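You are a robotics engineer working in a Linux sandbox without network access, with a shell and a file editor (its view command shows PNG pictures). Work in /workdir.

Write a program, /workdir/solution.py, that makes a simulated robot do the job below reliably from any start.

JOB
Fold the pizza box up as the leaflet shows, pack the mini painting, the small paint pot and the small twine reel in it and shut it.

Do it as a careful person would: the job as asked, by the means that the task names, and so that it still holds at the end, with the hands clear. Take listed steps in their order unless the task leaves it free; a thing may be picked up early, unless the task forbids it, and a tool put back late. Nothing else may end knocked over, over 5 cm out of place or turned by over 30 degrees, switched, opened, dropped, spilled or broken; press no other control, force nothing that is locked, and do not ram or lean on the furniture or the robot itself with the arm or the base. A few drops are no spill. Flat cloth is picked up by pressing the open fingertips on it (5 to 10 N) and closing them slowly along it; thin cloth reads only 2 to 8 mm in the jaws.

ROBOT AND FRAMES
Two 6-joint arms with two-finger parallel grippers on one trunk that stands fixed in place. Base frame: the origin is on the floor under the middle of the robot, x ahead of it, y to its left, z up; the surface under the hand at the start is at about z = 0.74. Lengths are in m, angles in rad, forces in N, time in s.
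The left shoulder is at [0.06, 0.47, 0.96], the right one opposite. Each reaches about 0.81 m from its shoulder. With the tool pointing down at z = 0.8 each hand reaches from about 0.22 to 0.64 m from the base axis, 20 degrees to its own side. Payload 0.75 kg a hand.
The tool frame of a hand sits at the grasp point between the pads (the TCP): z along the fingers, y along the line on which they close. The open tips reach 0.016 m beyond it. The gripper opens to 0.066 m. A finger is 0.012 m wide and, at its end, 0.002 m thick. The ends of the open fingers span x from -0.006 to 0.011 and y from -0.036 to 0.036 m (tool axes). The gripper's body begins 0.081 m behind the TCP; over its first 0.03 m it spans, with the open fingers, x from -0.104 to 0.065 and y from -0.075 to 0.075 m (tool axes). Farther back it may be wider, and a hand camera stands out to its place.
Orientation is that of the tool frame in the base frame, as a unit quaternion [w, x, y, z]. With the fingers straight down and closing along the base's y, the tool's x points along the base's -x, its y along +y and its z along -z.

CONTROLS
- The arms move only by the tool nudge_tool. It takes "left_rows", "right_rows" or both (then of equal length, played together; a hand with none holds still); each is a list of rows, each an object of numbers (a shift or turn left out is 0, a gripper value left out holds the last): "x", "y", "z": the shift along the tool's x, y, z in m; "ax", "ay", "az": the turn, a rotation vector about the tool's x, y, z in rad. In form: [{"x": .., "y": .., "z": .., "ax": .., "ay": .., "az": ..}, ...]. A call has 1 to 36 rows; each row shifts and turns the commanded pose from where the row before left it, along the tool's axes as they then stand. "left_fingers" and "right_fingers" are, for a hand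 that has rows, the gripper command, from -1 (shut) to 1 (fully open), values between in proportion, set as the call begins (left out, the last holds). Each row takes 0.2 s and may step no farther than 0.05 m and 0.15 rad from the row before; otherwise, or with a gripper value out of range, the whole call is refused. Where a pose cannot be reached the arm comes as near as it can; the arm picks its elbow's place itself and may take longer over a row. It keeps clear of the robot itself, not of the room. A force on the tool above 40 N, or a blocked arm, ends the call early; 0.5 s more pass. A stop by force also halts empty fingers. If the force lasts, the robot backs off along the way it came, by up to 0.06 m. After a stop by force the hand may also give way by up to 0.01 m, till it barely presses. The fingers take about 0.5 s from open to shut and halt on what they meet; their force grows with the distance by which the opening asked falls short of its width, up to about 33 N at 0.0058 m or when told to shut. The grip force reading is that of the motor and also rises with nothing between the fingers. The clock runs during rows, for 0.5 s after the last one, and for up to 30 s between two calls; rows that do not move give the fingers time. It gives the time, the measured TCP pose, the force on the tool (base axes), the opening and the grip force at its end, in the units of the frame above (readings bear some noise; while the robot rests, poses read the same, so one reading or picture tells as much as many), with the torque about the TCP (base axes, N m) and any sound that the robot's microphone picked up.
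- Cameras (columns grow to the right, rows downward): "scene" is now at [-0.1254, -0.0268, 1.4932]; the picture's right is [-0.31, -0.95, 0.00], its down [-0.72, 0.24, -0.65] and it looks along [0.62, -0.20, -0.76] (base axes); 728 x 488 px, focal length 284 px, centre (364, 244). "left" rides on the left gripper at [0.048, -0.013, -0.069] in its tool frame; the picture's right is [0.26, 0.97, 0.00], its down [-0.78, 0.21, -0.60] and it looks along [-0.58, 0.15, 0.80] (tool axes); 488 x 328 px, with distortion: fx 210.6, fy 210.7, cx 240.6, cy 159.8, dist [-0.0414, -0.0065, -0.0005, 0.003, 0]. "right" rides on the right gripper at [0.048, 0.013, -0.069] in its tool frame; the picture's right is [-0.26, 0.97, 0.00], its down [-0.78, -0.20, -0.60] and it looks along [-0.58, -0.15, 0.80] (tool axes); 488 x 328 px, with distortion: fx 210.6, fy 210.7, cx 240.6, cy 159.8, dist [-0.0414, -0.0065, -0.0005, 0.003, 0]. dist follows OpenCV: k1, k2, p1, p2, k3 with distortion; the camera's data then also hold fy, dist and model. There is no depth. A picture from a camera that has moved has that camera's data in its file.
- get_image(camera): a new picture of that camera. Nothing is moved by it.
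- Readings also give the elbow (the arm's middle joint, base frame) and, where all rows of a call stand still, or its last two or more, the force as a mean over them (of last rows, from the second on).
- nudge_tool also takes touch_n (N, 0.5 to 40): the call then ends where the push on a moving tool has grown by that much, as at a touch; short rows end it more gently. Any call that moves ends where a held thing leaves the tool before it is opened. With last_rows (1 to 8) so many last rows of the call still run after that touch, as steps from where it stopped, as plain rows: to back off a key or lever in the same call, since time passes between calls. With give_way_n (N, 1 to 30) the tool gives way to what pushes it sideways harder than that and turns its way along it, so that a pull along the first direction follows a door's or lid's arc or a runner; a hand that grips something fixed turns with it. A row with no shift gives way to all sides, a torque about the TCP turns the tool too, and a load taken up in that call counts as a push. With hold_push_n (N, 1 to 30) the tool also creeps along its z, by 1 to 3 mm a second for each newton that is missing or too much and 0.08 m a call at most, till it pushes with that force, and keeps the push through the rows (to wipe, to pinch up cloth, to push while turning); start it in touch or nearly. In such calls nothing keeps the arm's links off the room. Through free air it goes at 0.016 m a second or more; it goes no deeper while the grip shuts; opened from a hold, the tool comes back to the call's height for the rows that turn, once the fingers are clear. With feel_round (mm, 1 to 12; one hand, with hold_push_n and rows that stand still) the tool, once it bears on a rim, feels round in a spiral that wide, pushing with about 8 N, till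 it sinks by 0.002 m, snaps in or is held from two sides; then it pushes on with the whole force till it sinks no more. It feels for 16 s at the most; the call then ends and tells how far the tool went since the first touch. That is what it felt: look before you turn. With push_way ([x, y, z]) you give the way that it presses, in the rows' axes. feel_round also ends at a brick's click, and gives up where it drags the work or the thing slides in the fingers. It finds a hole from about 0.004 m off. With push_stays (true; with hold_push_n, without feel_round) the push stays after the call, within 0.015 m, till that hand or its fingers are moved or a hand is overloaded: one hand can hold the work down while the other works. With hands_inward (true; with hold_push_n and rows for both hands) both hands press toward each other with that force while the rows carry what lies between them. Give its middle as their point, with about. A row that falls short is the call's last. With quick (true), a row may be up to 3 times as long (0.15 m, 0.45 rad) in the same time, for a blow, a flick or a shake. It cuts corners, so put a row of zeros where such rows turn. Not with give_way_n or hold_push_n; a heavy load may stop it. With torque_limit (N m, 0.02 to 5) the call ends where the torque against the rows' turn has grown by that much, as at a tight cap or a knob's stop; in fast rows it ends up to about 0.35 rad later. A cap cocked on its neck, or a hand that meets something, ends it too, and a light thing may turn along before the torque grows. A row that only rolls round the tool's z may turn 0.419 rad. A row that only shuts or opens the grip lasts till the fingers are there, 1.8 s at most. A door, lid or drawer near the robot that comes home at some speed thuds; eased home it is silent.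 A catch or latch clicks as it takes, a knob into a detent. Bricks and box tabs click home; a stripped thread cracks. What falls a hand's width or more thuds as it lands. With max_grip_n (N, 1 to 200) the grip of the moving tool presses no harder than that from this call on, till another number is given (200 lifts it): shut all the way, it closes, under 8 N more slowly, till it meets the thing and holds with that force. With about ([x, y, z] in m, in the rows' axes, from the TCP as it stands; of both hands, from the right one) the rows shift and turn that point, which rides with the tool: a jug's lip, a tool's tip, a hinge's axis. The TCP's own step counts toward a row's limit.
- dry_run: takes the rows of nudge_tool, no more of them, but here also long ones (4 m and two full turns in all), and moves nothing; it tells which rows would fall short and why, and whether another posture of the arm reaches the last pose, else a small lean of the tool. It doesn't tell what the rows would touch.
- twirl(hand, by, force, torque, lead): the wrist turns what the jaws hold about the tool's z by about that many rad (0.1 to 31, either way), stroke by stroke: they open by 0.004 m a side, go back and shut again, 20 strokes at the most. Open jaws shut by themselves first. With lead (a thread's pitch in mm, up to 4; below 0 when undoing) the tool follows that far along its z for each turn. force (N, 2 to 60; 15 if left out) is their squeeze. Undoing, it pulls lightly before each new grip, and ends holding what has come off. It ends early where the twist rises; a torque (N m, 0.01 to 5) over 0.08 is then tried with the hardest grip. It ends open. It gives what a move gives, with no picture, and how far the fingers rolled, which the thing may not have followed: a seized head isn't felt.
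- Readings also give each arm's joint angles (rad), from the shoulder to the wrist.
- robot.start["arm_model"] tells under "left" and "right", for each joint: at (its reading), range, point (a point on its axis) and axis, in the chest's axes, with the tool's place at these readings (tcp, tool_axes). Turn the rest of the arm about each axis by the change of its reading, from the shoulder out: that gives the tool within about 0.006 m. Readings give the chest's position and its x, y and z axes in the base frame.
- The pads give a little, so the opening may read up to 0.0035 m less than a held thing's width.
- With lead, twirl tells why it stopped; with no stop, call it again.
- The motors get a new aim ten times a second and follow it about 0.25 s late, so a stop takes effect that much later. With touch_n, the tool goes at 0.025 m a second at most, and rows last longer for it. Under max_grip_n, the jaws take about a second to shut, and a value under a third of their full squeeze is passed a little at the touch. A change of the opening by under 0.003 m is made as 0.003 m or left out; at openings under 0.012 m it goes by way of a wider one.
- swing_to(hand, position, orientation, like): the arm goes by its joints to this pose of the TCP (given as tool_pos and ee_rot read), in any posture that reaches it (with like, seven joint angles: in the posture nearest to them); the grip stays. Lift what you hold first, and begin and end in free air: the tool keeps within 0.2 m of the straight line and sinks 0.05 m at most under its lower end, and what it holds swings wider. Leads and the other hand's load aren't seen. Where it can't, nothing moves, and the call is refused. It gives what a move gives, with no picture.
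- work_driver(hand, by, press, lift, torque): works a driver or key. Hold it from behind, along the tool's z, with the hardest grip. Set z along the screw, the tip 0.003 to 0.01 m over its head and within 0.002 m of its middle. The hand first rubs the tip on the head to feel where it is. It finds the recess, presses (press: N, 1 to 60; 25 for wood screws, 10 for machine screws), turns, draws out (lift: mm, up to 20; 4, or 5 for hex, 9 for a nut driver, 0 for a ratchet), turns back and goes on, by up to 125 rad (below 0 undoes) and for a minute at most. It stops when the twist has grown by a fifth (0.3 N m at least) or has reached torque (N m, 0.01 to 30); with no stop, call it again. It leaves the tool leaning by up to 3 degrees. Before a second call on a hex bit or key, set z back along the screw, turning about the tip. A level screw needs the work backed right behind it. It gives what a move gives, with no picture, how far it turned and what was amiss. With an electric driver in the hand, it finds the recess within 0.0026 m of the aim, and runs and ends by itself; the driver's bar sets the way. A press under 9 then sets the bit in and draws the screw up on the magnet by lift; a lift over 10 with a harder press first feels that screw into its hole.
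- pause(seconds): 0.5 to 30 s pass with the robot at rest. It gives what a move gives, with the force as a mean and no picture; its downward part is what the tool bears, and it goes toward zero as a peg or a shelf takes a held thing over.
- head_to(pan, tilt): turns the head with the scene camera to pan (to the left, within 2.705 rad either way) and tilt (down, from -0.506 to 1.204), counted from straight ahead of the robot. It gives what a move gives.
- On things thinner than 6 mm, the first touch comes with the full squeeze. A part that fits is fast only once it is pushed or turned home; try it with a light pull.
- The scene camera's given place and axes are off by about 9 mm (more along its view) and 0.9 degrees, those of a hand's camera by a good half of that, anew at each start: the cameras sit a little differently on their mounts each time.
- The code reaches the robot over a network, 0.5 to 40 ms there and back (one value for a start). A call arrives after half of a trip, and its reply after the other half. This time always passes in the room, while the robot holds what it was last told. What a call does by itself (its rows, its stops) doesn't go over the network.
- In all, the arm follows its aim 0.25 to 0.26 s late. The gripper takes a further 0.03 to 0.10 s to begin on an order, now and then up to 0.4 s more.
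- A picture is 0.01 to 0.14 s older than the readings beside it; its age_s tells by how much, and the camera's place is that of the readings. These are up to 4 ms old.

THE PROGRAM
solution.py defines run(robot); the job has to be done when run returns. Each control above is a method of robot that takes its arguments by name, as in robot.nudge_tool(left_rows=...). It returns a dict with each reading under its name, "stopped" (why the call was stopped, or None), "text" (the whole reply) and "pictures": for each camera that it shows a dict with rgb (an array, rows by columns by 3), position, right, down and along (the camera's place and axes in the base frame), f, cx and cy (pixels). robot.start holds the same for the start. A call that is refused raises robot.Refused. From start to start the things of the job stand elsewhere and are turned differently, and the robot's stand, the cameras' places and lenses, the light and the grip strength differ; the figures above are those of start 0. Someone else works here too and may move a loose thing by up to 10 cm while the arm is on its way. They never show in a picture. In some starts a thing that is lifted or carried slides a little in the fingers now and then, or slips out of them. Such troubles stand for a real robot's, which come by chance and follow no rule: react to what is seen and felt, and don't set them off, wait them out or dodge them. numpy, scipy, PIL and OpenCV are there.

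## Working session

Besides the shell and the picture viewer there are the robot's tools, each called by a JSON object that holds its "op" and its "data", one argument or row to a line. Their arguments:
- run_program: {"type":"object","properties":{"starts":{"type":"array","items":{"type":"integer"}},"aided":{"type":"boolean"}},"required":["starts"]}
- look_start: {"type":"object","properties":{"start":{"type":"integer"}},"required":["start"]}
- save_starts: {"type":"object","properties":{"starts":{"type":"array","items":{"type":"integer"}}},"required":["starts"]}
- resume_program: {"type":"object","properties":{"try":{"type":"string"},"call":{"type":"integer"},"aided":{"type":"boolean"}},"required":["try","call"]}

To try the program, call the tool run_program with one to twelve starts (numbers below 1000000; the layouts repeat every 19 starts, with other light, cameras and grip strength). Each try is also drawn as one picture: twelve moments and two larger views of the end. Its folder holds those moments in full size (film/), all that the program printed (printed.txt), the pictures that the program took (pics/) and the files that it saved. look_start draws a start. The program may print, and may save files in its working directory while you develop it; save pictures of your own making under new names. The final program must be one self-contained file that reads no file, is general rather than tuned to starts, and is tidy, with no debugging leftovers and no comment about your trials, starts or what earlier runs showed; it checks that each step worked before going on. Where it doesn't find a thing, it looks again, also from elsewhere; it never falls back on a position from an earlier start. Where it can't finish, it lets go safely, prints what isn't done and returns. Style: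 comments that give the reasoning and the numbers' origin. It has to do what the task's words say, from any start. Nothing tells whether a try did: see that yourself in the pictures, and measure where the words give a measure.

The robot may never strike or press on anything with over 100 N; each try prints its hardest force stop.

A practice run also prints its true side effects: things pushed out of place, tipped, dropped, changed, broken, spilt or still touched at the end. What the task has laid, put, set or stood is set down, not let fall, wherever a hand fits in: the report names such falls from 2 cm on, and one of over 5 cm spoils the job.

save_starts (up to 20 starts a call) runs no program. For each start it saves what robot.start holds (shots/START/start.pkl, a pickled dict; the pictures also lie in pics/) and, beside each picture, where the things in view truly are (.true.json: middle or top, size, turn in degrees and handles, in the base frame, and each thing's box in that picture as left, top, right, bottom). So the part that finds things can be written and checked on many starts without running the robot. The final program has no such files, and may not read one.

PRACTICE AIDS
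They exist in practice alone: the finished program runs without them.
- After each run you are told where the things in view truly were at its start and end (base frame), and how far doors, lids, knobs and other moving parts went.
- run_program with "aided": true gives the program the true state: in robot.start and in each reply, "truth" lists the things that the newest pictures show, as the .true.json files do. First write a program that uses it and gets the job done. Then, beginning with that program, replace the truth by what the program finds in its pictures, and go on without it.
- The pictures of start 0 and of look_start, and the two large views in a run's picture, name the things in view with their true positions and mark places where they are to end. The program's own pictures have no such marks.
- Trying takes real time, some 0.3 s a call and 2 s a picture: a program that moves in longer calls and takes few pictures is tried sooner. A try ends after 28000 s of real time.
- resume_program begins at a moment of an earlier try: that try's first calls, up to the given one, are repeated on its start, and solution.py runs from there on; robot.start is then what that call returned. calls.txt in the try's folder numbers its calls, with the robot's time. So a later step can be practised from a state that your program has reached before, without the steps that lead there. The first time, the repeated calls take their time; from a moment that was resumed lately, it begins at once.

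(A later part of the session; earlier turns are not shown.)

```bash
cd /workdir; cat src/e_job.py
```

```text
# ---------------------------------------------------------------- working on the box

PARK = {"left": np.array([0.28, 0.50, 1.03]), "right": np.array([0.28, -0.55, 1.03])}  # out of the scene's view
HOVER = 80              # mm from the table to the fingertips, between two moves; the walls are 51 high
EASE_AS_LENGTH = 0.06   # m of room that count as much as 1 rad of a joint's ease
ROOMY, AMPLE = 0.008, 0.022     # room with which the box is left where it is, and beyond which more is no gain
U, V = np.eye(3)[:2]


class Pose:
    """A hand's pose in the box's frame: the tool's `point` lies `at` (mm) and pushes with `force` (N)."""

    def __init__(self, at, R, point=TIP, force=(0, 0, 0), width=OPEN):
        self.at, self.R, self.point = np.array(at, float), R, point
        self.force, self.width = np.array(force, float), width

    def but(self, at=None, force=(0, 0, 0)):
        return Pose(self.at if at is None else at, self.R, self.point, force, self.width)

    def at_height(self, z):
        return self.but(np.r_[self.at[:2], z])

    def hover(self):
        return self.at_height(max(self.at[2], HOVER))

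    def tool(self, place):
        """The tool's (p, R) with the box at a place, or at each of many."""
        turn = rot_z(place[..., 2])
        origin = np.stack([place[..., 0], place[..., 1], np.full(place.shape[:-1], TABLE)], -1)
        return origin + turn @ (self.at * MM - self.R @ self.point), turn @ self.R


def blended(poses, step):
    """The Poses after the first, with more of them in between, so that they lie `step` m apart at most."""
    path = []
    for a, b in zip(poses, poses[1:]):
        steps = between((a.at * MM, a.R), (b.at * MM, b.R), step)
        for k, (_, R) in enumerate(steps, 1):
            at, point, force = (x + (y - x) * k / len(steps) for x, y in ((a.at, b.at), (a.point, b.point), (a.force, b.force)))
            path.append(Pose(at, R, point, force, b.width))
    return path


def leaning(toward_u, toward_v, closing):
    """A tool that points down while its body leans by so many degrees toward u and v."""
    return tool_axes(-np.r_[np.tan(np.radians([toward_u, toward_v])), 1], np.array(closing, float))


class Bench(Hands):
    """Knows where the box is, moves it where there is room, and brings the hands to it."""

    def __init__(self, robot):
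        super().__init__(robot)
        self.left, self.right = self.arms["left"], self.arms["right"]
        self.box = self.room = self.scene_error = None
        self.looked = None      # the arm that looked last, and its posture then
        self.pinned = None      # the arm that holds the box down, and the posture in which it does
        self.doubts = []        # the states that the creases worked on may be in, till they have been seen
        self.carrying = False

    # ---- finding out

    def from_above(self):
        shot = self.shot("scene")
        return shot, shot.given.moved(self.scene_error)

    def find_things(self):
        """Finds the flat blank and what stands round it; turns the head until all of it is seen."""
        for aside in (None, 0.0, -0.35, 0.35):
            if aside is not None:
                self.note(self.robot.head_to(pan=aside, tilt=0.9))
            above = self.shot("scene")
            self.box, fit = find_box(above, above.given, [Box([0.4, -0.1, 0])], np.arange(-60, 61, 2), 0.35)
            self.room = Room(above, above.given, self.box)
            if fit > 0.45 and self.room.tray is not None and self.room.leaflet is not None:
                return above
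        raise Stuck("the blank, the tray and the leaflet were not all found")

    def survey_postures(self, arm, count):
        """Postures, as unlike as can be, from which the arm's camera sees much of the blank."""
        outline = self.box.points(EDGES[0][::4], EDGES[2][::4])
        found = []
        for turn, lean, way, x, y, z in itertools.product(
                np.radians(range(-120, 121, 60)), (0.15, 0.55), np.radians(range(0, 360, 60)),
                (0.31, 0.38), self.box.place[1] + np.array([-0.12, 0.04, 0.2]), (0.84, 0.9)):
            p = np.array([x, y, z])
            R = rot(lean * np.array([np.cos(way), np.sin(way), 0])) @ rot_z(turn) @ DOWN
            q = arm.inverse(p, R)
            # As long as the arm's errors are unknown, it needs 4 cm of room.
            if arm.ease(q) < 0.1 or abs(q[3]) > 1.0 or self.room.room_at(arm.hull(q, OPEN)).min() < 0.04:
                continue
            camera = arm.given_camera.carried(p, R)
            at = camera.project(outline)
            lowest = np.where(np.abs(at[:, 0] - 240) < 80, 310, 130)    # the fingers fill the lower corners
            seen = (at > 10).all(1) & (at[:, 0] < 478) & (at[:, 1] < lowest)
            found.append((np.sum(seen / np.linalg.norm(outline - camera.t, axis=1)), q))
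        found.sort(key=lambda entry: -entry[0])
        good = [q for _, q in found[:max(count * 4, len(found) // 4)]]
        chosen = good[:1]
        while len(chosen) < min(count, len(good)):
            chosen.append(max(good, key=lambda q: min(np.linalg.norm((q - c) * [2, 1, 1, 2, 2, 0.5])
                                                      for c in chosen)))
        return sorted(chosen, key=lambda q: q[5])

    def survey(self):
        """Finds the blank, and measures on it the errors of the cameras and of the joint readings."""
        for arm in self.arms.values():
            self.swing(arm, PARK[arm.name], DOWN)
        for _ in range(3):
            above = self.find_things()
            camera, _ = fit_camera_to_box(above, above.given, self.box, (6, 3, 2))
            views = self.views_of_blank(self.right) + self.views_of_blank(self.left)
            again = self.shot("scene")
            good, bad = Matches(again, camera, self.box, 2).tally(camera, self.box)
            if bad > 0.5 * good:
                continue        # someone has moved the blank meanwhile
            if min(sum(shot.name == name for shot, _ in views) for name in HANDS) < 3:
                continue
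            self.scene_error, self.box, misfit = calibrate(self.arms, above, camera, self.box, views)
            room = Room(*self.from_above(), self.box)
            if misfit < 0.6 and room.tray is not None and room.leaflet is not None:
                self.room = room
                for arm in self.arms.values():
                    arm.correct(arm.usual_offsets)
                return
        raise Stuck("the cameras could not be measured on the blank")

    def views_of_blank(self, arm):
        shots, views = [], []
        for q in self.survey_postures(arm, 7):
            self.travel(arm, q, OPEN)
            shots.append(self.shot(arm.name))
        self.park(arm)
        arm.mount = fit_mount(arm, shots)
        for shot in shots:
            fits = [fit_camera_to_box(shot, arm.camera(shot.joints).moved(np.r_[0, 0, 0, 0, 0, turn]), self.box,
                                      (30, 16, 8, 4, 2)) for turn in (0, -0.07, 0.07)]
            camera, agreeing = max(fits, key=lambda fit: fit[1])
            if agreeing > 60:
                views.append((shot, camera))
        return views

    def look(self, arm=None, guesses=()):
        """Measures the box anew, and with an arm's camera that arm's errors in its present posture."""
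        self.doubts = list(guesses) or self.doubts
        for _ in range(3):
            above, camera = self.from_above()
            box, play, share = track(self.box, above, camera, self.doubts, arm, arm and self.shot(arm.name))
            if share > 0.6:
                self.box, self.doubts = box, []
                if arm:
                    arm.correct(arm.usual_offsets + play)
                self.looked = (arm, arm.goal) if arm else None
                return
            for each in self.arms.values():     # look again with nothing in the way
                self.park(each)
            arm = None
        raise Stuck("the box is not as it should look")

    # ---- moving the hands

    def play(self, arm, postures, width=None, **options):
        """Card that springs out from between the jaws ends a call, and the other hand's push: both are taken up again."""
        self.looked = None
        for _ in range(4):
            try:
                return super().play(arm, postures, width, **options)
            except Slipped as slip:
                if self.carrying:
                    raise
                postures = slip.args[0]
                if self.pinned and self.pinned[0] is not arm:
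                    super().play(*self.pinned)
        raise Stopped("the card keeps springing out of the jaws")

    def other(self, arm):
        return self.left if arm is self.right else self.right

    def clearance(self, arm, postures):
        """The least room that the hand has in each of the postures."""
        hull = arm.hull(np.array(postures), OPEN)
        room = np.minimum(self.room.room_at(hull), hull[..., 2] - TABLE)
        other, card = self.other(arm), self.box.cloud()
        for points, radius, below in ((other.hull(other.goal, OPEN), 0.035, False),
                                      (card[card[:, 2] > TABLE + 0.01], 0.02, True)):
            apart = hull[:, :, None] - points
            if below:       # the hand is not to pass under any card either
                gap = np.maximum(np.linalg.norm(apart[..., :2], axis=-1) - radius, apart[..., 2])
            else:
                gap = np.linalg.norm(apart, axis=-1) - radius
            room = np.minimum(room, gap.min(-1, initial=1.0))
        return room.min(-1)

    def travel(self, arm, q, width=None):
        """By the joints to a posture in free air, on a way lifted as far as is needed."""
        if arm.lost:
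            with contextlib.suppress(self.robot.Refused):       # close to something: then at the next stop
                self.swing(arm, *arm.forward(arm.joints))
        needed = min(0.015, *self.clearance(arm, [arm.goal, q])) - 0.002
        ways = []
        for lift in (0.0, 0.03, 0.06, 0.1, 0.15):
            stops = [arm.goal, q]
            for end in stops[:2] if lift else ():
                p, R = arm.forward(end)
                raised = arm.inverse(p + lift * (UP + 0.3 * unit(PARK[arm.name] - p)), R)
                stops.insert(-1, raised if arm.ease(raised) > -0.1 and abs(raised - end).max() < 1.5 else end)
            path = []
            for a, b in zip(stops, stops[1:]):
                n = int(max(1, np.ceil(np.abs((b - a) / [1, 1, 1, 1.6, 1.6, 2]).max() / 0.06)))
                path += [a + (b - a) * i / n for i in range(1, n + 1)]
            ways.append((self.clearance(arm, path).min(), path))
            if ways[-1][0] >= needed:
                break
        self.play(arm, max(ways, key=lambda way: way[0])[1] + [q], width)

    def park(self, arm):
        q = arm.inverse(PARK[arm.name], DOWN)
        if np.abs(q - arm.goal).max() > 0.1:
            self.travel(arm, q)

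    def follow(self, arm, poses, width=None, step=0.012, **options):
        """Straight moves through Poses."""
        self.move(arm, [pose.tool(self.box.place) for pose in poses], width, step, **options)

    def push(self, arm, poses, width=None, most=32, **options):
        """A row for each of the Poses, with its force. Returns the postures."""
        postures, q = [], arm.goal
        for pose in poses:
            p, R = pose.tool(self.box.place)
            postures.append(arm.pressing(p + R @ pose.point, R, pose.point, self.box.R @ pose.force, q, most))
            q = postures[-1][0]
        self.play(arm, postures, width, **options)
        return postures

    def insist(self, arm, poses):
        """Pushes through the Poses, and leans on harder by what the soft joints then fall short of the last."""
        q, strain = self.push(arm, poses + poses[-1:])[-1]
        for _ in range(3):
            short = (poses[-1].at - self.where(arm, poses[-1].point)) @ unit(poses[-1].force)
            if short < 1.5 or arm.force > 27:
                break
            strain = strain + 0.8 * (q - arm.joints - arm.offsets)
            self.play(arm, [(q, strain)] * 2)
        return q, strain

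    def where(self, arm, point=TIP):
        """Where a point of the tool truly is, in the box's frame (mm)."""
        p, R = arm.pose()
        return (p + R @ point - self.box.origin) @ self.box.R / MM

    def hold_down(self, arm, pose, force):
        """Pins the card to the table with the shut fingertips."""
        self.follow(arm, [pose.at_height(9)], 0.0, max_grip_n=200)
        self.push(arm, [pose.but(force=-UP * f) for f in (2, 5, 9)])
        pose = self.landed(arm, pose, pose.at[2] + 1.5)
        self.pinned = arm, self.push(arm, [pose.but(force=-UP * f) for f in (0.7 * force, force)], most=29)

    def clamp(self, arm, pose, force):
        """Takes a side wall, which may lean outward, between the pads and stands it upright."""
        name = "far side" if pose.at[0] > 0 else "near side"
        astride = pose.but(pose.at + np.sign(pose.at[0]) * U * 35 * cosd(self.box[name]))
        self.follow(arm, [astride.hover(), astride], pose.width)
        self.follow(arm, [pose, pose], 0.0, max_grip_n=force)

    def landed(self, arm, pose, highest):
        """The pose moved to where its point has come down, which from now on counts as where it was sent.

        Against a fingertip that sticks the arm is stiff, some 8 N a mm: pushes have to start from there."""
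        at = self.where(arm, pose.point)
        pose = pose.but(np.r_[at[:2], min(at[2], highest)])
        arm.goal = arm.reach(*pose.tool(self.box.place))
        return pose

    def withdraw(self, arm, width=None, way=UP):
        """Backs the hand out, upward unless told otherwise, whatever it may brush against."""
        if self.pinned and self.pinned[0] is arm:
            self.pinned = None
        for _ in range(3):
            p, R = arm.forward(arm.goal)
            rise = max(0.01, TABLE + (HOVER + 15) * MM - p[2]) / way[2]
            with contextlib.suppress(Stopped):
                return self.move(arm, [(p + way * 0.003, R), (p + way * rise, R)], width, max_grip_n=200)
            width = OPEN        # it may have caught hold of something

    # ---- placing the box

    def room_for(self, work, places):
        """The least room (m) that the work [(arm, Poses)] has with the box at each of the places."""
        least = np.full(len(places), 1.0)
        for arm, poses in work:
            q = None
            for pose in poses:
                before, q = q, arm.inverse(*pose.tool(places))
                if before is not None:      # the tool cannot roll through its stop
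                    q[:, 5] = before[:, 5] + wrap(q[:, 5] - before[:, 5])
                hull, commanded = arm.hull(q, pose.width), arm.hull(q - arm.offsets, pose.width)
                room = np.minimum(self.room.room_at(hull), self.room.from_plate(commanded))
                room = np.where(hull[..., 2] < TABLE + 0.004, np.minimum(room, self.room.on_table(hull)), room)
                least = np.minimum(least, np.minimum(room.min(-1), arm.ease(q) * EASE_AS_LENGTH))
        return least

    def room_for_box(self, places, drift=np.zeros(3)):
        points = (self.box.points(EDGES[0][::9], EDGES[2][::9]) - self.box.origin) @ self.box.R + drift
        points = points @ np.swapaxes(rot_z(places[:, 2]), -1, -2) + np.c_[places[:, :2], [TABLE] * len(places)][:, None]
        return np.minimum(self.room.room_at(points).min(-1), self.room.on_table(places) - 0.08)

    def handles(self):
        """An arm, and poses in which it can move the box: clamping a side wall, else pressing on the bottom."""
        # The right arm would have to reach over a lid that stands upright.
        arm, v = (self.left, 25) if self.box["back"] + self.box["lid"] > 70 else (self.right, 0)
        clamps = [Pose((s * 91.6, v, 28), leaning(0, -arm.sign * lean, closing), width=0.045)
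                  for s, name in ((1, "far side"), (-1, "near side")) if self.box[name] > 65
                  for lean in (10, 25) for closing in (U, -U)]
        return arm, clamps or [Pose((u, 0, 3), leaning(0, lean, closing), force=-15 * UP, width=0.0)
                               for u in (-40, 0, 50) for lean in (0, -20) for closing in (V, U)]

    def better_place(self, works, drift, least):
        """An arm, its handle and a place to bring the box to, where a work has more than `least` room."""
        here, (arm, handles) = self.box.place, self.handles()
        turns = here[2:] if handles[0].force.any() else np.radians(np.arange(-28, 29, 4))  # pressing only slides it
        places = np.array(list(itertools.product(np.arange(0.28, 0.53, 0.008), np.arange(-0.28, 0.03, 0.012), turns)))
        room = np.minimum(self.room_for_box(places, drift) + ROOMY, AMPLE)
        places, room = places[room > least], room[room > least]
        room = np.minimum(room, np.max([self.room_for(work, places) for work in works], axis=0))
        way = np.linalg.norm((places - here) * [1, 1, 0.2], axis=1)
        for k in np.argsort(0.04 * way - room)[:200]:
            path = np.linspace(here, places[k], 9)
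            passing = self.room_for_box(path)
            if room[k] > least and passing.min() > min(passing[0], 0.003) - 0.002:
                grips = [self.room_for([(arm, [handle, handle.hover()])], path).min() for handle in handles]
                if max(grips) > 0:
                    return arm, handles[np.argmax(np.minimum(grips, 0.015))], places[k]
        return None

    def shift(self, arm, handle, place):
        pressing = handle.force.any()
        self.park(self.other(arm))
        self.approach(arm, handle, handle.width)
        places = np.linspace(self.box.place, place, 12)[1:]
        try:
            if pressing:
                # The fingers grip the card better (0.55) than the card grips the table (0.35).
                self.hold_down(arm, handle, -handle.force[2])
                force = handle.force - 0.35 * handle.force[2] * unit(np.r_[place[:2] - self.box.place[:2], 0])
                postures = [arm.pressing(p + R @ TIP, R, TIP, force, arm.goal) for p, R in map(handle.tool, places)]
                self.play(arm, postures + postures[-1:])
            else:
                self.clamp(arm, handle, 20)
                self.move(arm, list(map(handle.tool, places)), step=0.02)
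                self.grip(arm, 0.04, max_grip_n=200)
            self.box = Box(place, self.box.angles)
        except Stopped:
            self.box = Box((self.box.place + place) / 2, self.box.angles)
        self.withdraw(arm, None if pressing else 0.04)
        self.look()

    def approach(self, arm, pose, width):
        """Brings the hand over a pose and looks from there, unless it has just done that."""
        q = arm.reach(*pose.hover().tool(self.box.place))
        if not (self.looked and self.looked[0] is arm and np.abs(q - self.looked[1]).max() < 0.2):
            self.travel(arm, q, width)
            self.look(arm)
        self.travel(arm, arm.reach(*pose.hover().tool(self.box.place)), width)

    def rooms(self, works, drift):
        here = self.box.place[None]
        return np.minimum([self.room_for(work, here)[0] for work in works], self.room_for_box(here, drift)[0] + ROOMY)

    def make_room(self, works, drift=np.zeros(3)):
        """Moves the box if none of the works [(arm, Poses)] has room enough. Tells whether it did.

        drift is how the work may push the box along."""
        room = self.rooms(works, drift).max()
        move = room < ROOMY and self.better_place(works, drift, room + 0.004)
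        if not move or (np.abs(move[2] - self.box.place) < (0.007, 0.007, 0.04)).all():     # it is set down no better
            return False
        self.shift(*move)
        return True

    def prepare(self, works, drift=np.zeros(3)):
        """Makes room for one of the works and brings its hands over their first poses. Returns its number."""
        for attempt in range(7):
            if attempt < 4 and self.make_room(works, drift):
                continue
            room = self.rooms(works, drift)
            if room.max() < -0.012:
                raise Stuck("there is no room to work in")
            chosen = int(np.argmax(np.minimum(room, AMPLE)))
            first = {}
            for arm, poses in works[chosen]:
                first.setdefault(arm, poses[0])
            for arm in self.arms.values():
                if arm not in first:
                    self.park(arm)
            for arm, pose in first.items():
                self.approach(arm, pose, pose.width)
            if self.rooms(works, drift)[chosen] > min(room[chosen], ROOMY) - 0.004:     # else it has been moved meanwhile
                return chosen
        raise Stuck("the box does not stay where it is put")
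```

```bash
cd /workdir; cat src/g_pack.py; cat solution.py
```

```text
# ---------------------------------------------------------------- packing

def edge_directions(rgb):
    """Twice the direction across the edge at each pixel, as a complex number.

    Its length is 1 on a clear edge, and a half where the brightness changes by 2 % a pixel."""
    level = cv2.GaussianBlur(np.log(rgb + 0.05), (0, 0), 0.8)
    slope = np.nan_to_num(np.gradient(level, axis=0) + 1j * np.gradient(level, axis=1))
    return (slope ** 2).mean(-1) / ((np.abs(slope) ** 2).mean(-1) + 0.02 ** 2)


class Thing:
    """Something to pack. Seen from above it is a rectangle of `half` its length and width, or a disc of `radius`.

    looks(rgb) gives where its colour shows, and a measure that is higher on it than round it by 1 or
    more; with `sides` that goes for its side faces too. spot is its place in the box (mm)."""

    def __init__(self, name, height, spot, looks, sides=True, half=(0.0, 0.0), radius=0.0):
        self.name, self.height, self.spot, self.looks, self.sides = name, height, spot, looks, sides
        self.half, self.radius = np.array(half), radius
        self.across = 2 * (half[1] + radius)
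        if radius:
            self.normals = circle(1.0)
            self.outline = self.normals * radius
        else:
            self.normals = np.repeat([[1, 0], [0, 1], [-1, 0], [0, -1]], 8, axis=0)
            along = np.tile(np.linspace(-0.8, 0.8, 8), 4)[:, None]
            self.outline = (self.normals + along * self.normals[:, ::-1]) * half
        self.place = None       # x, y and turn
        self.fallen = False

    def find(self, shot, camera, near, reach):
        """Slides its outline over a top view within `reach` m of `near`. Tells whether it was found."""
        cell, top = 0.002 if shot.name == "scene" else 0.001, TABLE + CARD + self.height
        n, pad = int(reach / cell), int(0.1 / cell)
        steps = np.arange(-n - pad, n + pad + 1) * cell
        rgb = level_view(shot.rgb, camera, near[0] + steps, near[1] + steps, top)
        (coloured, view), edges = self.looks(rgb), edge_directions(rgb)
        foot = camera.on_level(camera.project(np.r_[near[:2], TABLE + CARD]), top)[0, :2] - near[:2]
        foot = np.clip(foot, -0.035, 0.035) * self.sides
        turns = np.radians([0] if self.radius else range(0, 180, 4))
        scores = np.zeros((len(turns), 2 * n + 1, 2 * n + 1), np.float32)

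        def slid(image, point):
            i, j = np.round(point / cell).astype(int) + pad
            return image[i:, j:][:2 * n + 1, :2 * n + 1]

        # A sheen can take a thing's colour away, but not its edges: both count.
        for score, turn in zip(scores, rot_z(turns)[:, :2, :2]):
            for point, normal in zip(self.outline @ turn.T, self.normals @ turn.T):
                inner, outer = (slid(view, point + foot * (normal @ foot > 0) + k * cell * normal) for k in (-2, 2))
                along = (slid(edges, point) * complex(*normal).conjugate() ** 2).real
                score += (0.3 * np.nan_to_num(np.clip(inner - outer, -1, 1)) + 0.7 * along) / len(self.outline)
        scores *= cv2.blur(coloured.astype(np.float32), (int(0.036 / cell),) * 2)[pad:-pad, pad:-pad] > 0.03
        if scores.max() < 0.5:      # the things score 0.6 and more, what else is on the table about 0.3
            return False
        # The best fit is a plateau some cells wide: take its middle.
        best = np.argwhere(scores > scores.max() - 0.05)
        best = best[np.abs(best - np.unravel_index(scores.argmax(), scores.shape))[:, 1:].max(1) < 6]
        self.place = np.r_[near[:2] + (best[:, 1:].mean(0) - n) * cell, np.angle(np.exp(2j * turns[best[:, 0]]).sum()) / 2]
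        return True

    def room_at(self, points):
        aside = np.linalg.norm(np.maximum(np.abs(local(points, self.place)) - self.half, 0), axis=-1) - self.radius
        return np.maximum(aside, points[..., 2] - TABLE - CARD - self.height)

    def lies_in(self, box):
        """Whether it is in the box with room for the wings at its sides and the flap at its front."""
        u, v = local(self.outline @ rot_z(self.place[2])[:2, :2].T + self.place[:2], box.place).T / MM
        return np.abs(u).max() < 76 and -86 < v.min() and v.max() < 72


def dark_blue(rgb):
    """Half of the painting is blue; the rest is as grey as the tray, but less than half as light."""
    tint = tint_of(rgb)
    return tint < -0.16, np.clip(8 * (0.45 - rgb[..., 0]), 0, 1.3) * (tint < 0.03) + np.clip(-5 * tint, -0.7, 1.3)


def white(rgb):
    """The pot's top is whiter than whatever it stands on, if only by a tenth on the table."""
    return (rgb[..., 2] > 0.8) & (tint_of(rgb) < CARD_TINT), 14 * np.maximum(rgb[..., 2], 0.55)


def orange(rgb):
    redder = tint_of(rgb[..., [0, 2, 1]])       # than green: the reel 0.35, card 0.06
    return redder > 0.2, np.clip(8 * redder, 0, 2.4)


def things_to_pack():
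    """The spots leave room for the fingers between the things, and for wings and flap round them."""
    return [Thing("mini painting", 0.017, (-30, -38), dark_blue, half=(0.035, 0.025)),
            Thing("small paint pot", 0.021, (39, -27), white, sides=False, radius=0.0225),
            Thing("small twine reel", 0.020, (10, 43), orange, radius=0.022)]


GRIP = TIP - [0, 0, 0.006]      # the point between the pads that is brought to a thing's middle
GRIP_HEIGHT = 14                # mm over the table: the fingertips then clear the tray's floor by 4 mm
LEANS = np.radians(np.arange(0, 41, 8))


def holding(turn, lean):
    """A tool whose fingers point down and `lean` toward `turn`, closing on a level line."""
    return rot_z(turn) @ rot_y(-lean) @ DOWN


class Job(Folder):
    """Adds the packing, by the left hand, to the folding."""

    def __init__(self, robot):
        super().__init__(robot)
        self.things = things_to_pack()

    def locate(self, thing):
        """Finds a thing with the scene camera, and failing that with the hand's from round where it was."""
        near = self.room.tray if thing.place is None else thing.place
        for reach in (0.15, 0.4):
            if thing.find(*self.from_above(), near, reach):
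                return
            for arm in self.arms.values():
                self.park(arm)
        arm = self.left
        for middle, step in itertools.product((near, self.box.place), np.r_[[[0, 0]], circle(0.07)[::8]]):
            at = np.r_[middle[:2] + step, TABLE + 0.15]
            R = holding(np.arctan2(*(at - arm.shoulder)[1::-1]), 0.5)
            q = arm.inverse(at, R)
            if arm.ease(q) > 0 and self.clearance(arm, [q])[0] > 0.02:
                self.travel(arm, q, OPEN)
                if self.find_from_hand(thing, at, 0.12):
                    return
        raise Stuck("the %s is not found" % thing.name)

    def find_from_hand(self, thing, near, reach):
        shot = self.shot("left")
        return thing.find(shot, self.left.camera(shot.joints + self.left.offsets), near, reach)

    def room_to_hold(self, thing, place, turns):
        """The room that the hand has when it holds a thing at a place, for each of the turns and LEANS."""
        arm, R = self.left, holding(turns[:, None], LEANS)
        p = np.r_[place[:2], TABLE + GRIP_HEIGHT * MM] - R @ GRIP
        q = arm.inverse(p, R)
        hull = arm.hull(q, OPEN)
        uv, z = local(hull, self.box.place), hull[..., 2] - TABLE
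        inside = np.abs(local(place, self.box.place)).max() < 0.09
        walls = np.maximum(0.088 - np.abs(uv).max(-1) if inside else np.abs(uv).max(-1) - 0.098, z - 0.052)
        lid = 0.8 * (uv[..., 1] + 0.1 + 0.7 * z)        # it rises behind the box at some 50 degrees
        rooms = [walls, lid, self.room.room_at(hull, tray=False)]
        rooms += [other.room_at(hull) for other in self.things if other is not thing]
        ease = np.minimum(arm.ease(q), arm.ease(arm.inverse(p + UP * (HOVER - GRIP_HEIGHT) * MM, R)))
        return np.minimum(np.min(rooms, axis=(0, -1)), ease * EASE_AS_LENGTH)

    def plan_holds(self, thing):
        """The hand's orientation for taking a thing and its Pose for setting it down.

        Where it can, the hand leans the same for both, so that the thing comes down level."""
        ways = np.radians(np.arange(0, 360, 15 if thing.radius else 180))
        spot = self.box.origin + self.box.R @ np.r_[thing.spot, 0] * MM
        take = self.room_to_hold(thing, thing.place, thing.place[2] + ways)
        put = self.room_to_hold(thing, spot, self.box.place[2] + np.pi / 2 + ways)
        a, b = take.max(0)[:, None], put.max(0)[None]
        merit = np.minimum(np.minimum(a, b), 0.015) + 0.02 * (a + b) - 0.03 * np.abs(LEANS[:, None] - LEANS)
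        i, j = np.unravel_index(merit.argmax(), merit.shape)
        return (holding(thing.place[2] + ways[take[:, i].argmax()], LEANS[i]),
                Pose((*thing.spot, GRIP_HEIGHT - 1), holding(np.pi / 2 + ways[put[:, j].argmax()], LEANS[j]), GRIP))

    def holds(self, thing):
        return abs(self.left.width - thing.across) < 0.007

    def take(self, thing, R):
        """Looks from just over the thing, since it may have been moved, and lifts it if it is still there."""
        arm = self.left

        def over(z, back=0.0):
            """Drawn `back` along the fingers, the hand has the thing in its camera's view."""
            return np.r_[thing.place[:2], TABLE + z * MM] - R @ (GRIP + [0, 0, back / -R[2, 2]]), R

        turn = thing.place[2]
        self.travel(arm, arm.reach(*over(HOVER)), OPEN)
        for z, back in ((GRIP_HEIGHT + 15, 0.05), (GRIP_HEIGHT + 10, 0.025)):
            self.move(arm, [over(z, back)] * 2)
            if not self.find_from_hand(thing, thing.place, 0.025) or abs(wrap(2 * (thing.place[2] - turn))) > 0.5:
                return
        self.move(arm, [over(GRIP_HEIGHT, 0.025)] + [over(GRIP_HEIGHT)] * 2, step=0.007)
        self.grip(arm, 0.0, max_grip_n=16)
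        self.grip(arm, 0.0)
        if self.holds(thing):
            self.carrying, thing.fallen = True, True    # till it has been set down
            self.move(arm, [over(HOVER)])

    def set_down(self, thing, pose):
        arm = self.left
        self.approach(arm, pose, None)
        self.follow(arm, [pose.at_height(pose.at[2] + 8)], step=0.008)
        # It may have slid in the fingers: go on a little, with a light push.
        self.push(arm, [pose.but(force=-UP * 1.5)] + [pose.but(pose.at - 3 * UP, -UP * 3)] * 2)
        thing.fallen = not self.holds(thing)
        thing.place = np.r_[(self.box.origin + self.box.R @ pose.at * MM)[:2], 0]

    def let_go(self, thing):
        """Opens a little and lifts the hand; a thing that is still in the air is lowered first."""
        arm = self.left
        self.carrying = False
        if thing.fallen and self.holds(thing):
            p, R = arm.pose()
            with contextlib.suppress(Stopped):
                self.move(arm, [(np.r_[p[:2], TABLE + GRIP_HEIGHT * MM + (R @ -GRIP)[2]], R)], step=0.005, touch_n=15)
        if thing.fallen:
            thing.place = np.r_[arm.pose()[0][:2], 0]
        width = min(OPEN, max(arm.width, thing.across) + 0.014)
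        with contextlib.suppress(Stopped):
            self.grip(arm, width, max_grip_n=200)
        self.withdraw(arm, width)

    def pack(self):
        """Puts the things in, in the order named, till one look shows all of them in the box."""
        spots = [Pose((*thing.spot, GRIP_HEIGHT), holding(np.radians(-75), LEANS[2 + (thing.spot[1] < 0)]), GRIP)
                 for thing in self.things]
        for _ in range(16):
            for arm in self.arms.values():
                self.park(arm)
            self.look()
            for thing in self.things:
                self.locate(thing)
            left_over = [thing for thing in self.things if thing.fallen or not thing.lies_in(self.box)]
            if not left_over:
                return
            if self.make_room([[(self.left, spots)]]):
                continue
            thing = left_over[0]
            R, pose = self.plan_holds(thing)
            try:
                with contextlib.suppress(Stopped):
                    self.take(thing, R)
                for _ in range(3):      # a stop on the way does no harm as long as it is still in the jaws
                    if self.carrying and thing.fallen and self.holds(thing):
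                        with contextlib.suppress(Stopped):
                            self.set_down(thing, pose)
            finally:
                self.let_go(thing)
        raise Stuck("the %s is not in the box" % left_over[0].name)

    def steps(self):
        """The leaflet's steps, with the packing before its last."""
        return [("finding the blank", self.survey),
                ("the far side wall", lambda: self.fold_up("far side", 80)),
                ("the near side wall", lambda: self.fold_up("near side", 79)),
                ("the near back ear", lambda: self.fold_ear("near", "back")),
                ("the far back ear", lambda: self.fold_ear("far", "back")),
                ("the far front ear", lambda: self.fold_ear("far", "front")),
                ("the near front ear", lambda: self.fold_ear("near", "front")),
                ("the front wall", self.raise_front),
                ("the inner wall", self.roll_front),
                # The wings have to stand upright to go in. The flap has to stay well short of that, to hold the lid.
                ("the far wing", lambda: self.fold_up("far wing", 85)),
                ("the near wing", lambda: self.fold_up("near wing", 85)),
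                ("the flap", lambda: self.fold_up("flap", 44, 125)),
                ("the back wall", self.raise_back),
                ("the packing", self.pack),
                ("shutting the lid", self.shut_lid)]

    def stand_clear(self):
        self.pinned = None
        for arm in self.arms.values():
            with contextlib.suppress(Stuck, Stopped, self.robot.Refused):
                if arm.pose()[0][2] < TABLE + HOVER * MM:
                    self.withdraw(arm, max(arm.width, 0.04))
                if self.room:
                    self.park(arm)

    def work(self, steps):
        """Does the steps in their order, each with three tries. Returns the names of those not done."""
        for k, (name, step) in enumerate(steps):
            for attempt in range(3):
                try:
                    if attempt and self.scene_error is not None:
                        self.look()
                    step()
                    break
                except (Stuck, Stopped, self.robot.Refused) as trouble:
                    print("Trouble with %s: %s" % (name, trouble))
                    self.stand_clear()
            else:
                return [name for name, _ in steps[k:]]
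        self.stand_clear()
        return []


def run(robot):
    job = Job(robot)
    undone = job.work(job.steps())
    print("Not done: " + ", ".join(undone) if undone else "The box is folded, packed and shut.")
import sys; sys.path.insert(0,'/workdir')
from harness import *
def run(robot):
    on('both','raise_front',cam='scene')
    go(robot,steps=[('e4',None),('rf',limited(2,S['rf']))])
```

```bash
cd /workdir; cat src/a_base.py src/b_arm.py
```

```text
import collections
import contextlib
import itertools
import re

import cv2
import numpy as np
from scipy.ndimage import map_coordinates
from scipy.spatial.transform import Rotation

MM = 0.001
TABLE = 0.74                    # height of the table top (given)
CARD = 0.003                    # thickness of the card
HANDS = ("left", "right")
UP = np.array([0.0, 0.0, 1.0])


class Stuck(Exception):
    """A step could not be done; the message says which."""


class Stopped(Exception):
    """A move ended early or could not be made."""


class Slipped(Stopped):
    """A move ended early because something left the jaws; the argument is the rest of the move."""


# ---------------------------------------------------------------- geometry

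def unit(v):
    v = np.asarray(v, float)
    return v / (np.linalg.norm(v, axis=-1, keepdims=True) + 1e-12)


def rot(v):
    """Rotation matrix of a rotation vector."""
    return cv2.Rodrigues(np.array(v, float))[0]


def rotvec(R):
    return Rotation.from_matrix(R).as_rotvec()


def turn_in_plane(a, i, j):
    """Rotation matrices, one for each angle in a, that turn axis i toward axis j."""
    R = np.zeros(np.shape(a) + (3, 3))
    R[..., 3 - i - j, 3 - i - j] = 1
    R[..., i, i] = R[..., j, j] = np.cos(a)
    R[..., j, i] = np.sin(a)
    R[..., i, j] = -np.sin(a)
    return R


def rot_z(a):
    return turn_in_plane(a, 0, 1)


def rot_y(a):
    return turn_in_plane(a, 2, 0)


def wrap(a):
    return (a + np.pi) % (2 * np.pi) - np.pi


def sind(a):
    return np.sin(np.radians(a))


def cosd(a):
    return np.cos(np.radians(a))


def tool_axes(along, closing):
    """Orientation of a tool whose fingers point `along` and close on `closing`."""
    z = unit(along)
    y = unit(closing - z * np.dot(closing, z))
    return np.column_stack([np.cross(y, z), y, z])


DOWN = tool_axes(-UP, np.array([0.0, 1.0, 0.0]))


# ---------------------------------------------------------------- cameras

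class Camera:
    """Pinhole camera with lens distortion; R's columns are right, down and along."""

    def __init__(self, R, t, lens):
        self.R, self.t, self.lens = R, t, lens

    @staticmethod
    def of(picture):
        axes = np.array([picture["right"], picture["down"], picture["along"]], float).T
        u, _, vt = np.linalg.svd(axes)
        lens = (picture["f"], picture.get("fy", picture["f"]), picture["cx"], picture["cy"],
                *picture.get("dist", np.zeros(5)))
        return Camera(u @ vt, np.array(picture["position"], float), lens)

    def moved(self, x):
        """The camera shifted by x[:3] and turned by the rotation vector x[3:]."""
        return Camera(rot(x[3:]) @ self.R, self.t + x[:3], self.lens)

    def carried(self, p, R):
        """The camera, given in a frame, as seen from outside that frame (p, R)."""
        return Camera(R @ self.R, p + R @ self.t, self.lens)

    def depth(self, points):
        return (points - self.t) @ self.R[:, 2]

    def project(self, points):
        fx, fy, cx, cy, k1, k2, p1, p2, k3 = self.lens
        q = (np.asarray(points, float) - self.t) @ self.R
        z = np.maximum(q[..., 2], 1e-3)
        x, y = q[..., 0] / z, q[..., 1] / z
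        r2 = np.minimum(x * x + y * y, 3.0)     # beyond this the lens polynomial folds back
        g = 1 + r2 * (k1 + r2 * (k2 + r2 * k3))
        return np.stack([fx * (x * g + 2 * p1 * x * y + p2 * (r2 + 2 * x * x)) + cx,
                         fy * (y * g + 2 * p2 * x * y + p1 * (r2 + 2 * y * y)) + cy], -1)

    def rays(self, pixels):
        fx, fy, cx, cy = self.lens[:4]
        K = np.array([[fx, 0, cx], [0, fy, cy], [0, 0, 1.0]])
        pixels = np.asarray(pixels, float).reshape(-1, 1, 2)
        xy = cv2.undistortPoints(pixels, K, np.array(self.lens[4:], float))[:, 0]
        return np.column_stack([xy, np.ones(len(xy))]) @ self.R.T

    def on_level(self, pixels, z):
        """Where the pixels' rays meet the level plane at height z."""
        d = self.rays(pixels)
        return self.t + d * ((z - self.t[2]) / np.minimum(d[:, 2], -1e-3))[:, None]


def level_view(image, camera, xs, ys, z):
    """The picture resampled on the grid xs (rows) by ys (columns) at height z; NaN off the picture."""
    X, Y = np.meshgrid(xs, ys, indexing="ij")
    at = camera.project(np.stack([X, Y, np.full_like(X, z)], -1)).astype(np.float32)
    return cv2.remap(image.astype(np.float32), at[..., 0], at[..., 1], cv2.INTER_LINEAR,
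                     borderMode=cv2.BORDER_CONSTANT, borderValue=(np.nan,) * 3)


def profiles(image, at, tangent, normal, steps):
    """Image values across edges: one row an edge point, averaged over 3 px along the edge."""
    xy = at[:, None] + normal[:, None] * steps[None, :, None]
    return sum(map_coordinates(image, [xy[..., 1] + k * tangent[:, 1:], xy[..., 0] + k * tangent[:, :1]],
                               order=1, mode="nearest") for k in (-1, 0, 1)) / 3


def peaks(score, steps):
    """Place (to a fraction of a step) and height of each row's highest true peak."""
    inner = score[:, 1:-1]
    is_peak = (inner >= score[:, :-2]) & (inner >= score[:, 2:]) & (score[:, :-2] > 0) & (score[:, 2:] > 0)
    heights = np.where(is_peak, inner, 0)
    i = heights.argmax(1) + 1
    rows = np.arange(len(i))
    a, b, c = score[rows, i - 1], score[rows, i], score[rows, i + 1]
    fraction = np.clip(0.5 * (a - c) / np.minimum(a - 2 * b + c, -1e-9), -1, 1)
    return steps[i] + fraction * (steps[1] - steps[0]), heights[rows, i - 1]


def robust_fit(residuals, start, scale, steps):
    """Gauss-Newton steps with Cauchy weights. residuals(x) gives (measurements, priors)."""
    x = np.array(start, float)
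    for _ in range(steps):
        r, prior = residuals(x)
        weights = np.r_[1 / np.sqrt(1 + (r / scale) ** 2), np.ones(len(prior))]
        now = np.r_[r, prior]
        J = np.column_stack([np.concatenate(residuals(x + d)) - now for d in np.eye(len(x)) * 1e-5]) / 1e-5
        step = np.linalg.lstsq(J * weights[:, None], -now * weights, rcond=None)[0]
        x += step
        if np.abs(step).max() < 2e-5:
            break
    return x


class Shot:
    """A picture, with its colours scaled so that the bare table reads (1, 1, 1)."""

    def __init__(self, name, picture, joints=None, width=None):
        self.name, self.joints, self.width = name, joints, width
        self.given = Camera.of(picture)
        raw = np.asarray(picture["rgb"], np.float32)
        self.rgb = raw / self.table_colour(raw)
        smooth = cv2.GaussianBlur(self.rgb, (0, 0), 0.65)
        self.light = smooth.mean(-1)    # table 1, card 0.8 and less in shade, robot under 0.4
        self.tint = tint_of(smooth)     # card 0.15 to 0.25, table and robot 0, tray -0.08

    def table_colour(self, raw):
        # Of the bright pixels that look onto the work area, the table's are the least brown
        # ones but for the bluish tray, which is darker.
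        rows, cols = np.mgrid[2:raw.shape[0]:6, 2:raw.shape[1]:6].reshape(2, -1)
        spots = self.given.on_level(np.column_stack([cols, rows]), TABLE)
        seen = raw[rows, cols]
        near = (spots[:, 0] > 0.15) & (spots[:, 0] < 0.75) & (np.abs(spots[:, 1] + 0.1) < 0.6)
        seen = seen[near] if near.sum() > 100 else seen
        seen = seen[seen.mean(1) > 0.7 * np.percentile(seen.mean(1), 90)]
        brown = np.log((seen[:, 0] + 1) / (seen[:, 2] + 1))
        return np.median(seen[brown < np.percentile(brown, 10) + 0.12], 0) + 1

    def shows(self, pixels, margin=4):
        rows, cols = self.light.shape
        return ((pixels > margin) & (pixels < np.array([cols, rows]) - 1 - margin)).all(-1)


def tint_of(rgb):
    """How much redder than blue a colour is, whatever the light on it."""
    return (rgb[..., 0] - rgb[..., 2]) / (rgb[..., 0] + rgb[..., 2] + 0.1)


def best_match(votes, xs, ys, shapes):
    """Slides each of shapes {turn: square array} over a top view. Best (x, y, turn) and its score."""
    best = (None, -np.inf)
    for turn, shape in shapes.items():
        score = cv2.filter2D(votes.astype(np.float32), -1, shape.astype(np.float32),
                             borderType=cv2.BORDER_CONSTANT) / shape[shape > 0].sum()
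        i, j = np.unravel_index(score.argmax(), score.shape)
        if score[i, j] > best[1]:
            best = (np.array([xs[i], ys[j], turn]), float(score[i, j]))
    return best


def drawn(polygons, cell, half):
    """The polygons (m, about the middle) filled in on a square top view of 2 half + 1 cells."""
    shape = np.zeros((2 * half + 1,) * 2, np.uint8)
    for corners in polygons:
        corners = np.round((corners[:, 1::-1] / cell + half) * 16).astype(np.int32)
        cv2.fillPoly(shape, [corners], 1, shift=4)
    return shape


def disc(cells):
    return cv2.getStructuringElement(cv2.MORPH_ELLIPSE, (2 * cells + 1,) * 2)


def ringed(shape, cells):
    """1 on the shape and -1 on a ring round it."""
    return 2.0 * shape - cv2.dilate(shape, disc(cells))


# ---------------------------------------------------------------- the arms

# Link lengths and joint ranges, read off robot.start["arm_model"] with all joints turned to 0.
UPPER_ARM = np.array([0.0595, 0.0, 0.3])
FOREARM = 0.3
WRIST_TO_TCP = 0.1997
JOINT_LOW = np.array([-3.054, -1.815, 0.035, -3.054, -1.832, -3.054])
JOINT_HIGH = np.array([3.054, 1.221, 3.106, 3.054, 2.199, 3.054])
STIFFNESS = np.array([50.0, 290.0, 240.0, 78.0, 45.0, 15.0])   # N m/rad, from pressing on the table
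OPEN = 0.066                    # widest opening (given)
TIP = np.array([0.0027, 0.0, 0.017])    # middle of the fingertips in the tool frame

# The three straight edges of a finger's outline in its hand's picture (tool frame, y counted
# from the finger's pad), triangulated from pictures at several openings: the outer edge, the tip
# and the inner edge.
FINGER_EDGES = np.array([[[14.88, 17.51, -20.0], [7.54, 2.41, 15.86]],
                         [[7.54, 0.10, 15.86], [-2.18, 0.10, 15.89]],
                         [[-2.18, 0.10, 15.89], [-14.98, 3.60, -20.0]]]) * MM


def finger_outline(width):
    """Points on both fingers' outlines, their edges' directions and the fingers' sides."""
    points, directions, sides = [], [], []
    for side in (1, -1):
        mirror = np.array([1, side, 1])
        for (a, b), n in zip(FINGER_EDGES, (10, 6, 10)):
            for s in np.linspace(0.15, 0.85, n):
                points.append((a + (b - a) * s) * mirror + [0, side * width / 2, 0])
                directions.append(unit(b - a) * mirror)
                sides.append(side)
    return np.array(points), np.array(directions), np.array(sides)


class Arm:
    """Kinematics of one arm, with the errors of its readings once they have been measured.

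    Joints are counted waist, shoulder, elbow, forearm roll, wrist pitch, tool roll, all
    right-handed (the left arm's readings count its rolls the other way round)."""

    def __init__(self, name, start):
        self.name = name
        self.sign = 1 if name == "right" else -1
        self.shoulder = np.array([0.06, -0.47 * self.sign, 0.96])
        self.offsets = np.zeros(6)      # true joint angles less their readings, where it works now
        self.usual_offsets = np.zeros(6)    # the same on average
        self.mount = np.zeros(6)        # the camera's true place on the hand less the given one
        self.read(start)
        p, R = self.forward(self.joints)
        seen = Camera.of(start["pictures"][name])
        self.given_camera = Camera(R.T @ seen.R, R.T @ (seen.t - p), seen.lens)
        self.aim = self.joints.copy()   # the joint angles last commanded
        self.goal = self.joints.copy()  # the true joint angles last asked for
        self.heading = np.zeros(6)      # the way each joint last turned
        self.lost = False               # after a stop the command is known only roughly

    def read(self, reply):
        j = reply[self.name + "_joint angles"]
        s = self.sign
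        self.joints = np.array([s * j[0], j[1], j[3], s * j[4], j[5], s * j[6]])
        # The position is read five times finer than the joints' rounding gives it: use that.
        missing = np.array(reply[self.name + "_tool_pos"]) - self.forward(self.joints)[0]
        self.joints[:3] += np.linalg.lstsq(self.jacobian(self.joints)[:, :3], missing, rcond=0.05)[0]
        self.width = reply[self.name + "_width"]
        self.squeeze = reply[self.name + "_grip_force"]
        self.force = np.linalg.norm(reply[self.name + "_contact_force"])

    def links(self, q):
        """The turns of upper arm, forearm and hand, and the elbow and wrist; q may be an array of postures."""
        upper = rot_z(q[..., 0]) @ rot_y(q[..., 1])
        fore = upper @ rot_y(q[..., 2]) @ rot_z(q[..., 3])
        elbow = self.shoulder + upper @ UPPER_ARM
        return upper, fore, fore @ rot_y(q[..., 4]) @ rot_z(q[..., 5]), elbow, elbow + fore[..., 2] * FOREARM

    def forward(self, q):
        _, _, hand, _, wrist = self.links(q)
        return wrist + hand[..., 2] * WRIST_TO_TCP, hand

    def frames(self, q):
        """The tool's pose, and the joints' axes with a point on each."""
        upper, fore, hand, elbow, wrist = self.links(q)
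        axes = np.array([UP, upper[:, 1], upper[:, 1], fore[:, 2], fore[:, 1], hand[:, 2]])
        pivots = np.array([self.shoulder, self.shoulder, elbow, wrist, wrist, wrist])
        return wrist + hand[:, 2] * WRIST_TO_TCP, hand, axes, pivots

    def hull(self, q, width):
        """Points on the hand's outside in one or more postures."""
        p, R = self.forward(q)
        return p[..., None, :] + hand_hull(width) @ np.swapaxes(R, -1, -2)

    def jacobian(self, q, point=np.zeros(3)):
        p, R, axes, pivots = self.frames(q)
        return np.cross(axes, p + R @ point - pivots).T

    def inverse(self, p, R):
        """True joint angles (elbow up, wrist bent down) for a tool pose, or for arrays of them.

        Out of reach the elbow comes out bent backward, the more the farther: see ease."""
        w = p - R[..., 2] * WRIST_TO_TCP - self.shoulder
        a, b = np.linalg.norm(UPPER_ARM), FOREARM
        cosine = ((w * w).sum(-1) - a * a - b * b) / (2 * a * b)
        bend = np.arccos(np.clip(cosine, -1, 1)) - np.maximum(cosine - 1, 0)
        crank = np.arctan2(UPPER_ARM[0], UPPER_ARM[2])
        waist = np.arctan2(w[..., 1], w[..., 0])
        shoulder = (np.arctan2(np.hypot(w[..., 0], w[..., 1]), w[..., 2])
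                    - np.arctan2(b * np.sin(bend), a + b * np.cos(bend)) - crank)
        elbow = bend + crank
        M = np.swapaxes(rot_z(waist) @ rot_y(shoulder + elbow), -1, -2) @ R
        return np.stack([waist, shoulder, elbow, np.arctan2(M[..., 1, 2], M[..., 0, 2]),
                         np.arccos(np.clip(M[..., 2, 2], -1, 1)),
                         np.arctan2(M[..., 2, 1], -M[..., 2, 0])], -1)

    def ease(self, q):
        """How far (rad) postures are from the joints' stops, a straight elbow and a straight wrist."""
        q = q - self.offsets
        return np.minimum(np.minimum(q - JOINT_LOW, JOINT_HIGH - q).min(-1),
                          np.minimum(q[..., 2] - 0.45, q[..., 4] - 0.2))

    def reach(self, p, R):
        """The posture for a pose that the arm is really to take."""
        q = self.inverse(p, R)
        if self.ease(q) < -0.2:
            raise Stopped("the %s arm does not reach" % self.name)
        return q

    def pose(self):
        """Where the tool truly is."""
        return self.forward(self.joints + self.offsets)

    def camera(self, q):
        return self.given_camera.moved(self.mount).carried(*self.forward(q))

    def correct(self, offsets):
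        self.goal = self.goal + offsets - self.offsets
        self.offsets = offsets

    def lag(self, q, heading):
        """By how much the command has to lead the joints, as measured over a few hundred moves.

        Friction holds each joint back by a fixed angle; shoulder and elbow also sag and rub
        more the more weight they carry."""
        p, _, _, pivots = self.frames(q)
        out = np.hypot(*(np.array([pivots[2], pivots[3], p]) - self.shoulder)[:, :2].T)
        load = out @ [6.9, 7.8, 3.4]    # N m at the shoulder, from the links' weights
        sag = np.array([0, -0.0028 * load, -0.0053, 0, -0.001, 0])
        rub = np.array([0.0024, 0.0055 + 0.0012 * load, 0.0072, 0.0033, 0.0037, 0.003])
        return sag + rub * heading

    def pressing(self, p, R, point, force, before, most=32):
        """The posture that puts the tool's `point` at p, and the strain that pushes with force.

        The force reading includes the joints' friction, up to 25 N of it, and a call ends at
        40 N. So a hand that bears on something gets only half of its lead for friction, on the
        way from the posture `before`, and the push is cut to what keeps the reading at `most` N."""
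        q = self.reach(p - R @ point, R)
        J = self.jacobian(q, point)
        lead = (self.lag(q, self.new_heading(q - before)) - self.lag(q, 0)) / 2
        read = np.linalg.solve(np.vstack([J, self.frames(q)[2].T]).T, STIFFNESS * lead)[:3]
        shares = np.linspace(1, 0.3, 36)
        fits = np.linalg.norm(shares[:, None] * force + read, axis=1) <= most
        force = force * (shares[fits.argmax()] if fits.any() else shares[-1])
        return q, J.T @ force / STIFFNESS - lead

    def new_heading(self, turn):
        return np.where(np.abs(turn) > 0.0008, np.sign(turn), self.heading)


def finger(side, width):
    """The inner edge of one fingertip, in the tool frame."""
    return TIP + [0, side * width / 2, 0]


def hand_hull(width):
    """Points on the hand's outside (tool frame), from its given size and from side pictures."""
    points = []
    for z, x0, x1, thick in ((16, -2, 8, 2.4), (-2, -9, 11, 10), (-20, -15, 15, 17.5), (-45, -20, 34, 24),
                             (-75, -20, 34, 24)):
        points += [(x, s * (width / MM / 2 + t), z) for x in (x0, x1) for s in (1, -1) for t in (0, thick)]
    points += itertools.product((-22, 22), (-75, -35, 35, 75), (-81, -111))     # rail
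    points += itertools.product((-104, -65), (-25, 25), (-81, -135))            # housing at its back
    points += itertools.product((40, 65), (-25, 25), (-58, -85))                # camera
    points += itertools.product((-32, 32), (-32, 32), (-150, -190, -230))       # wrist
    return np.array(points) * MM


def between(start, end, step=0.02, turn=0.1):
    """Poses along a straight move, at most `step` m and `turn` rad apart, without the first."""
    (p0, R0), (p1, R1) = start, end
    way = rotvec(R1 @ R0.T)
    n = int(max(1, np.ceil(np.linalg.norm(p1 - p0) / step), np.ceil(np.linalg.norm(way) / turn)))
    return [(p0 + (p1 - p0) * i / n, rot(way * i / n) @ R0) for i in range(1, n + 1)]


class Hands:
    """Moves the true tools, by turning wished poses into rows for nudge_tool."""

    def __init__(self, robot):
        self.robot = robot
        self.arms = {name: Arm(name, robot.start) for name in HANDS}
        self.heard = ""

    def note(self, reply):
        for arm in self.arms.values():
            arm.read(reply)
        self.heard += reply["text"]
        return reply

    def shot(self, name):
        picture = self.robot.get_image(camera=name)["pictures"][name]
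        arm = self.arms.get(name)
        return Shot(name, picture, arm.joints.copy(), arm.width) if arm else Shot(name, picture)

    def swing(self, arm, p, R):
        """The one move to an absolute pose: afterwards the commanded pose is known exactly."""
        x, y, z, w = Rotation.from_matrix(R).as_quat()
        q = arm.inverse(p, R)
        like = [arm.sign * q[0], q[1], 0.0, q[2], arm.sign * q[3], q[4], arm.sign * q[5]]
        self.note(self.robot.swing_to(hand=arm.name, position=p.tolist(), orientation=[w, x, y, z],
                                      like=[float(a) for a in like]))
        arm.aim, arm.goal, arm.lost = q, arm.joints + arm.offsets, False

    def rows(self, arm, postures):
        """Rows that take the true joints through the postures, each a q or a (q, strain); and whose each row is."""
        p0, R0 = arm.forward(arm.aim)
        rows, owners = [], []
        for k, q in enumerate(postures):
            q, strain = q if isinstance(q, tuple) else (q, np.zeros(6))
            arm.heading = arm.new_heading(q - arm.goal)
            arm.goal = q
            arm.aim = q + strain - arm.offsets + arm.lag(q, arm.heading)
            for p, R in between((p0, R0), arm.forward(arm.aim), 0.048, 0.145):
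                values = np.r_[R0.T @ (p - p0), rotvec(R0.T @ R)]
                rows.append(dict(zip(("x", "y", "z", "ax", "ay", "az"), values.tolist())))
                owners.append(k)
                p0, R0 = p, R
        return rows, owners

    def play(self, arm, postures, width=None, **options):
        """Takes an arm through true postures; width is an opening set at the start."""
        rows, owners = self.rows(arm, postures)
        if width is not None:
            options[arm.name + "_fingers"] = float(np.clip(2 * width / OPEN - 1, -1, 1))
        for first in range(0, len(rows), 36):
            reply = self.note(self.robot.nudge_tool(**{arm.name + "_rows": rows[first:first + 36]}, **options))
            # What a row falls short by is dropped from the command, and a stop resets both hands'.
            arm.lost |= "out of reach" in reply["text"]
            if reply["stopped"]:
                for each in self.arms.values():
                    each.aim, each.goal = each.joints + each.lag(each.joints, 0), each.joints + each.offsets
                    each.heading, each.lost = np.zeros(6), True
                if "left the tool" not in reply["stopped"]:
                    raise Stopped(reply["stopped"])
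                row = re.search(r"in row (\d+)", reply["stopped"])
                raise Slipped(postures[owners[min(first + int(row[1]), len(rows)) - 1 if row else -1]:])

    def move(self, arm, poses, width=None, step=0.012, turn=0.1, **options):
        """Straight moves through poses (p, R), `step` m and `turn` rad a row."""
        path = [arm.forward(arm.goal)]
        for pose in poses:
            path += between(path[-1], pose, step, turn)
        self.play(arm, [arm.reach(*pose) for pose in path[1:]], width, **options)

    def grip(self, arm, width, **options):
        """Sets the opening and gives the fingers the second that they may need."""
        self.play(arm, [arm.goal] * 3, width, **options)
```

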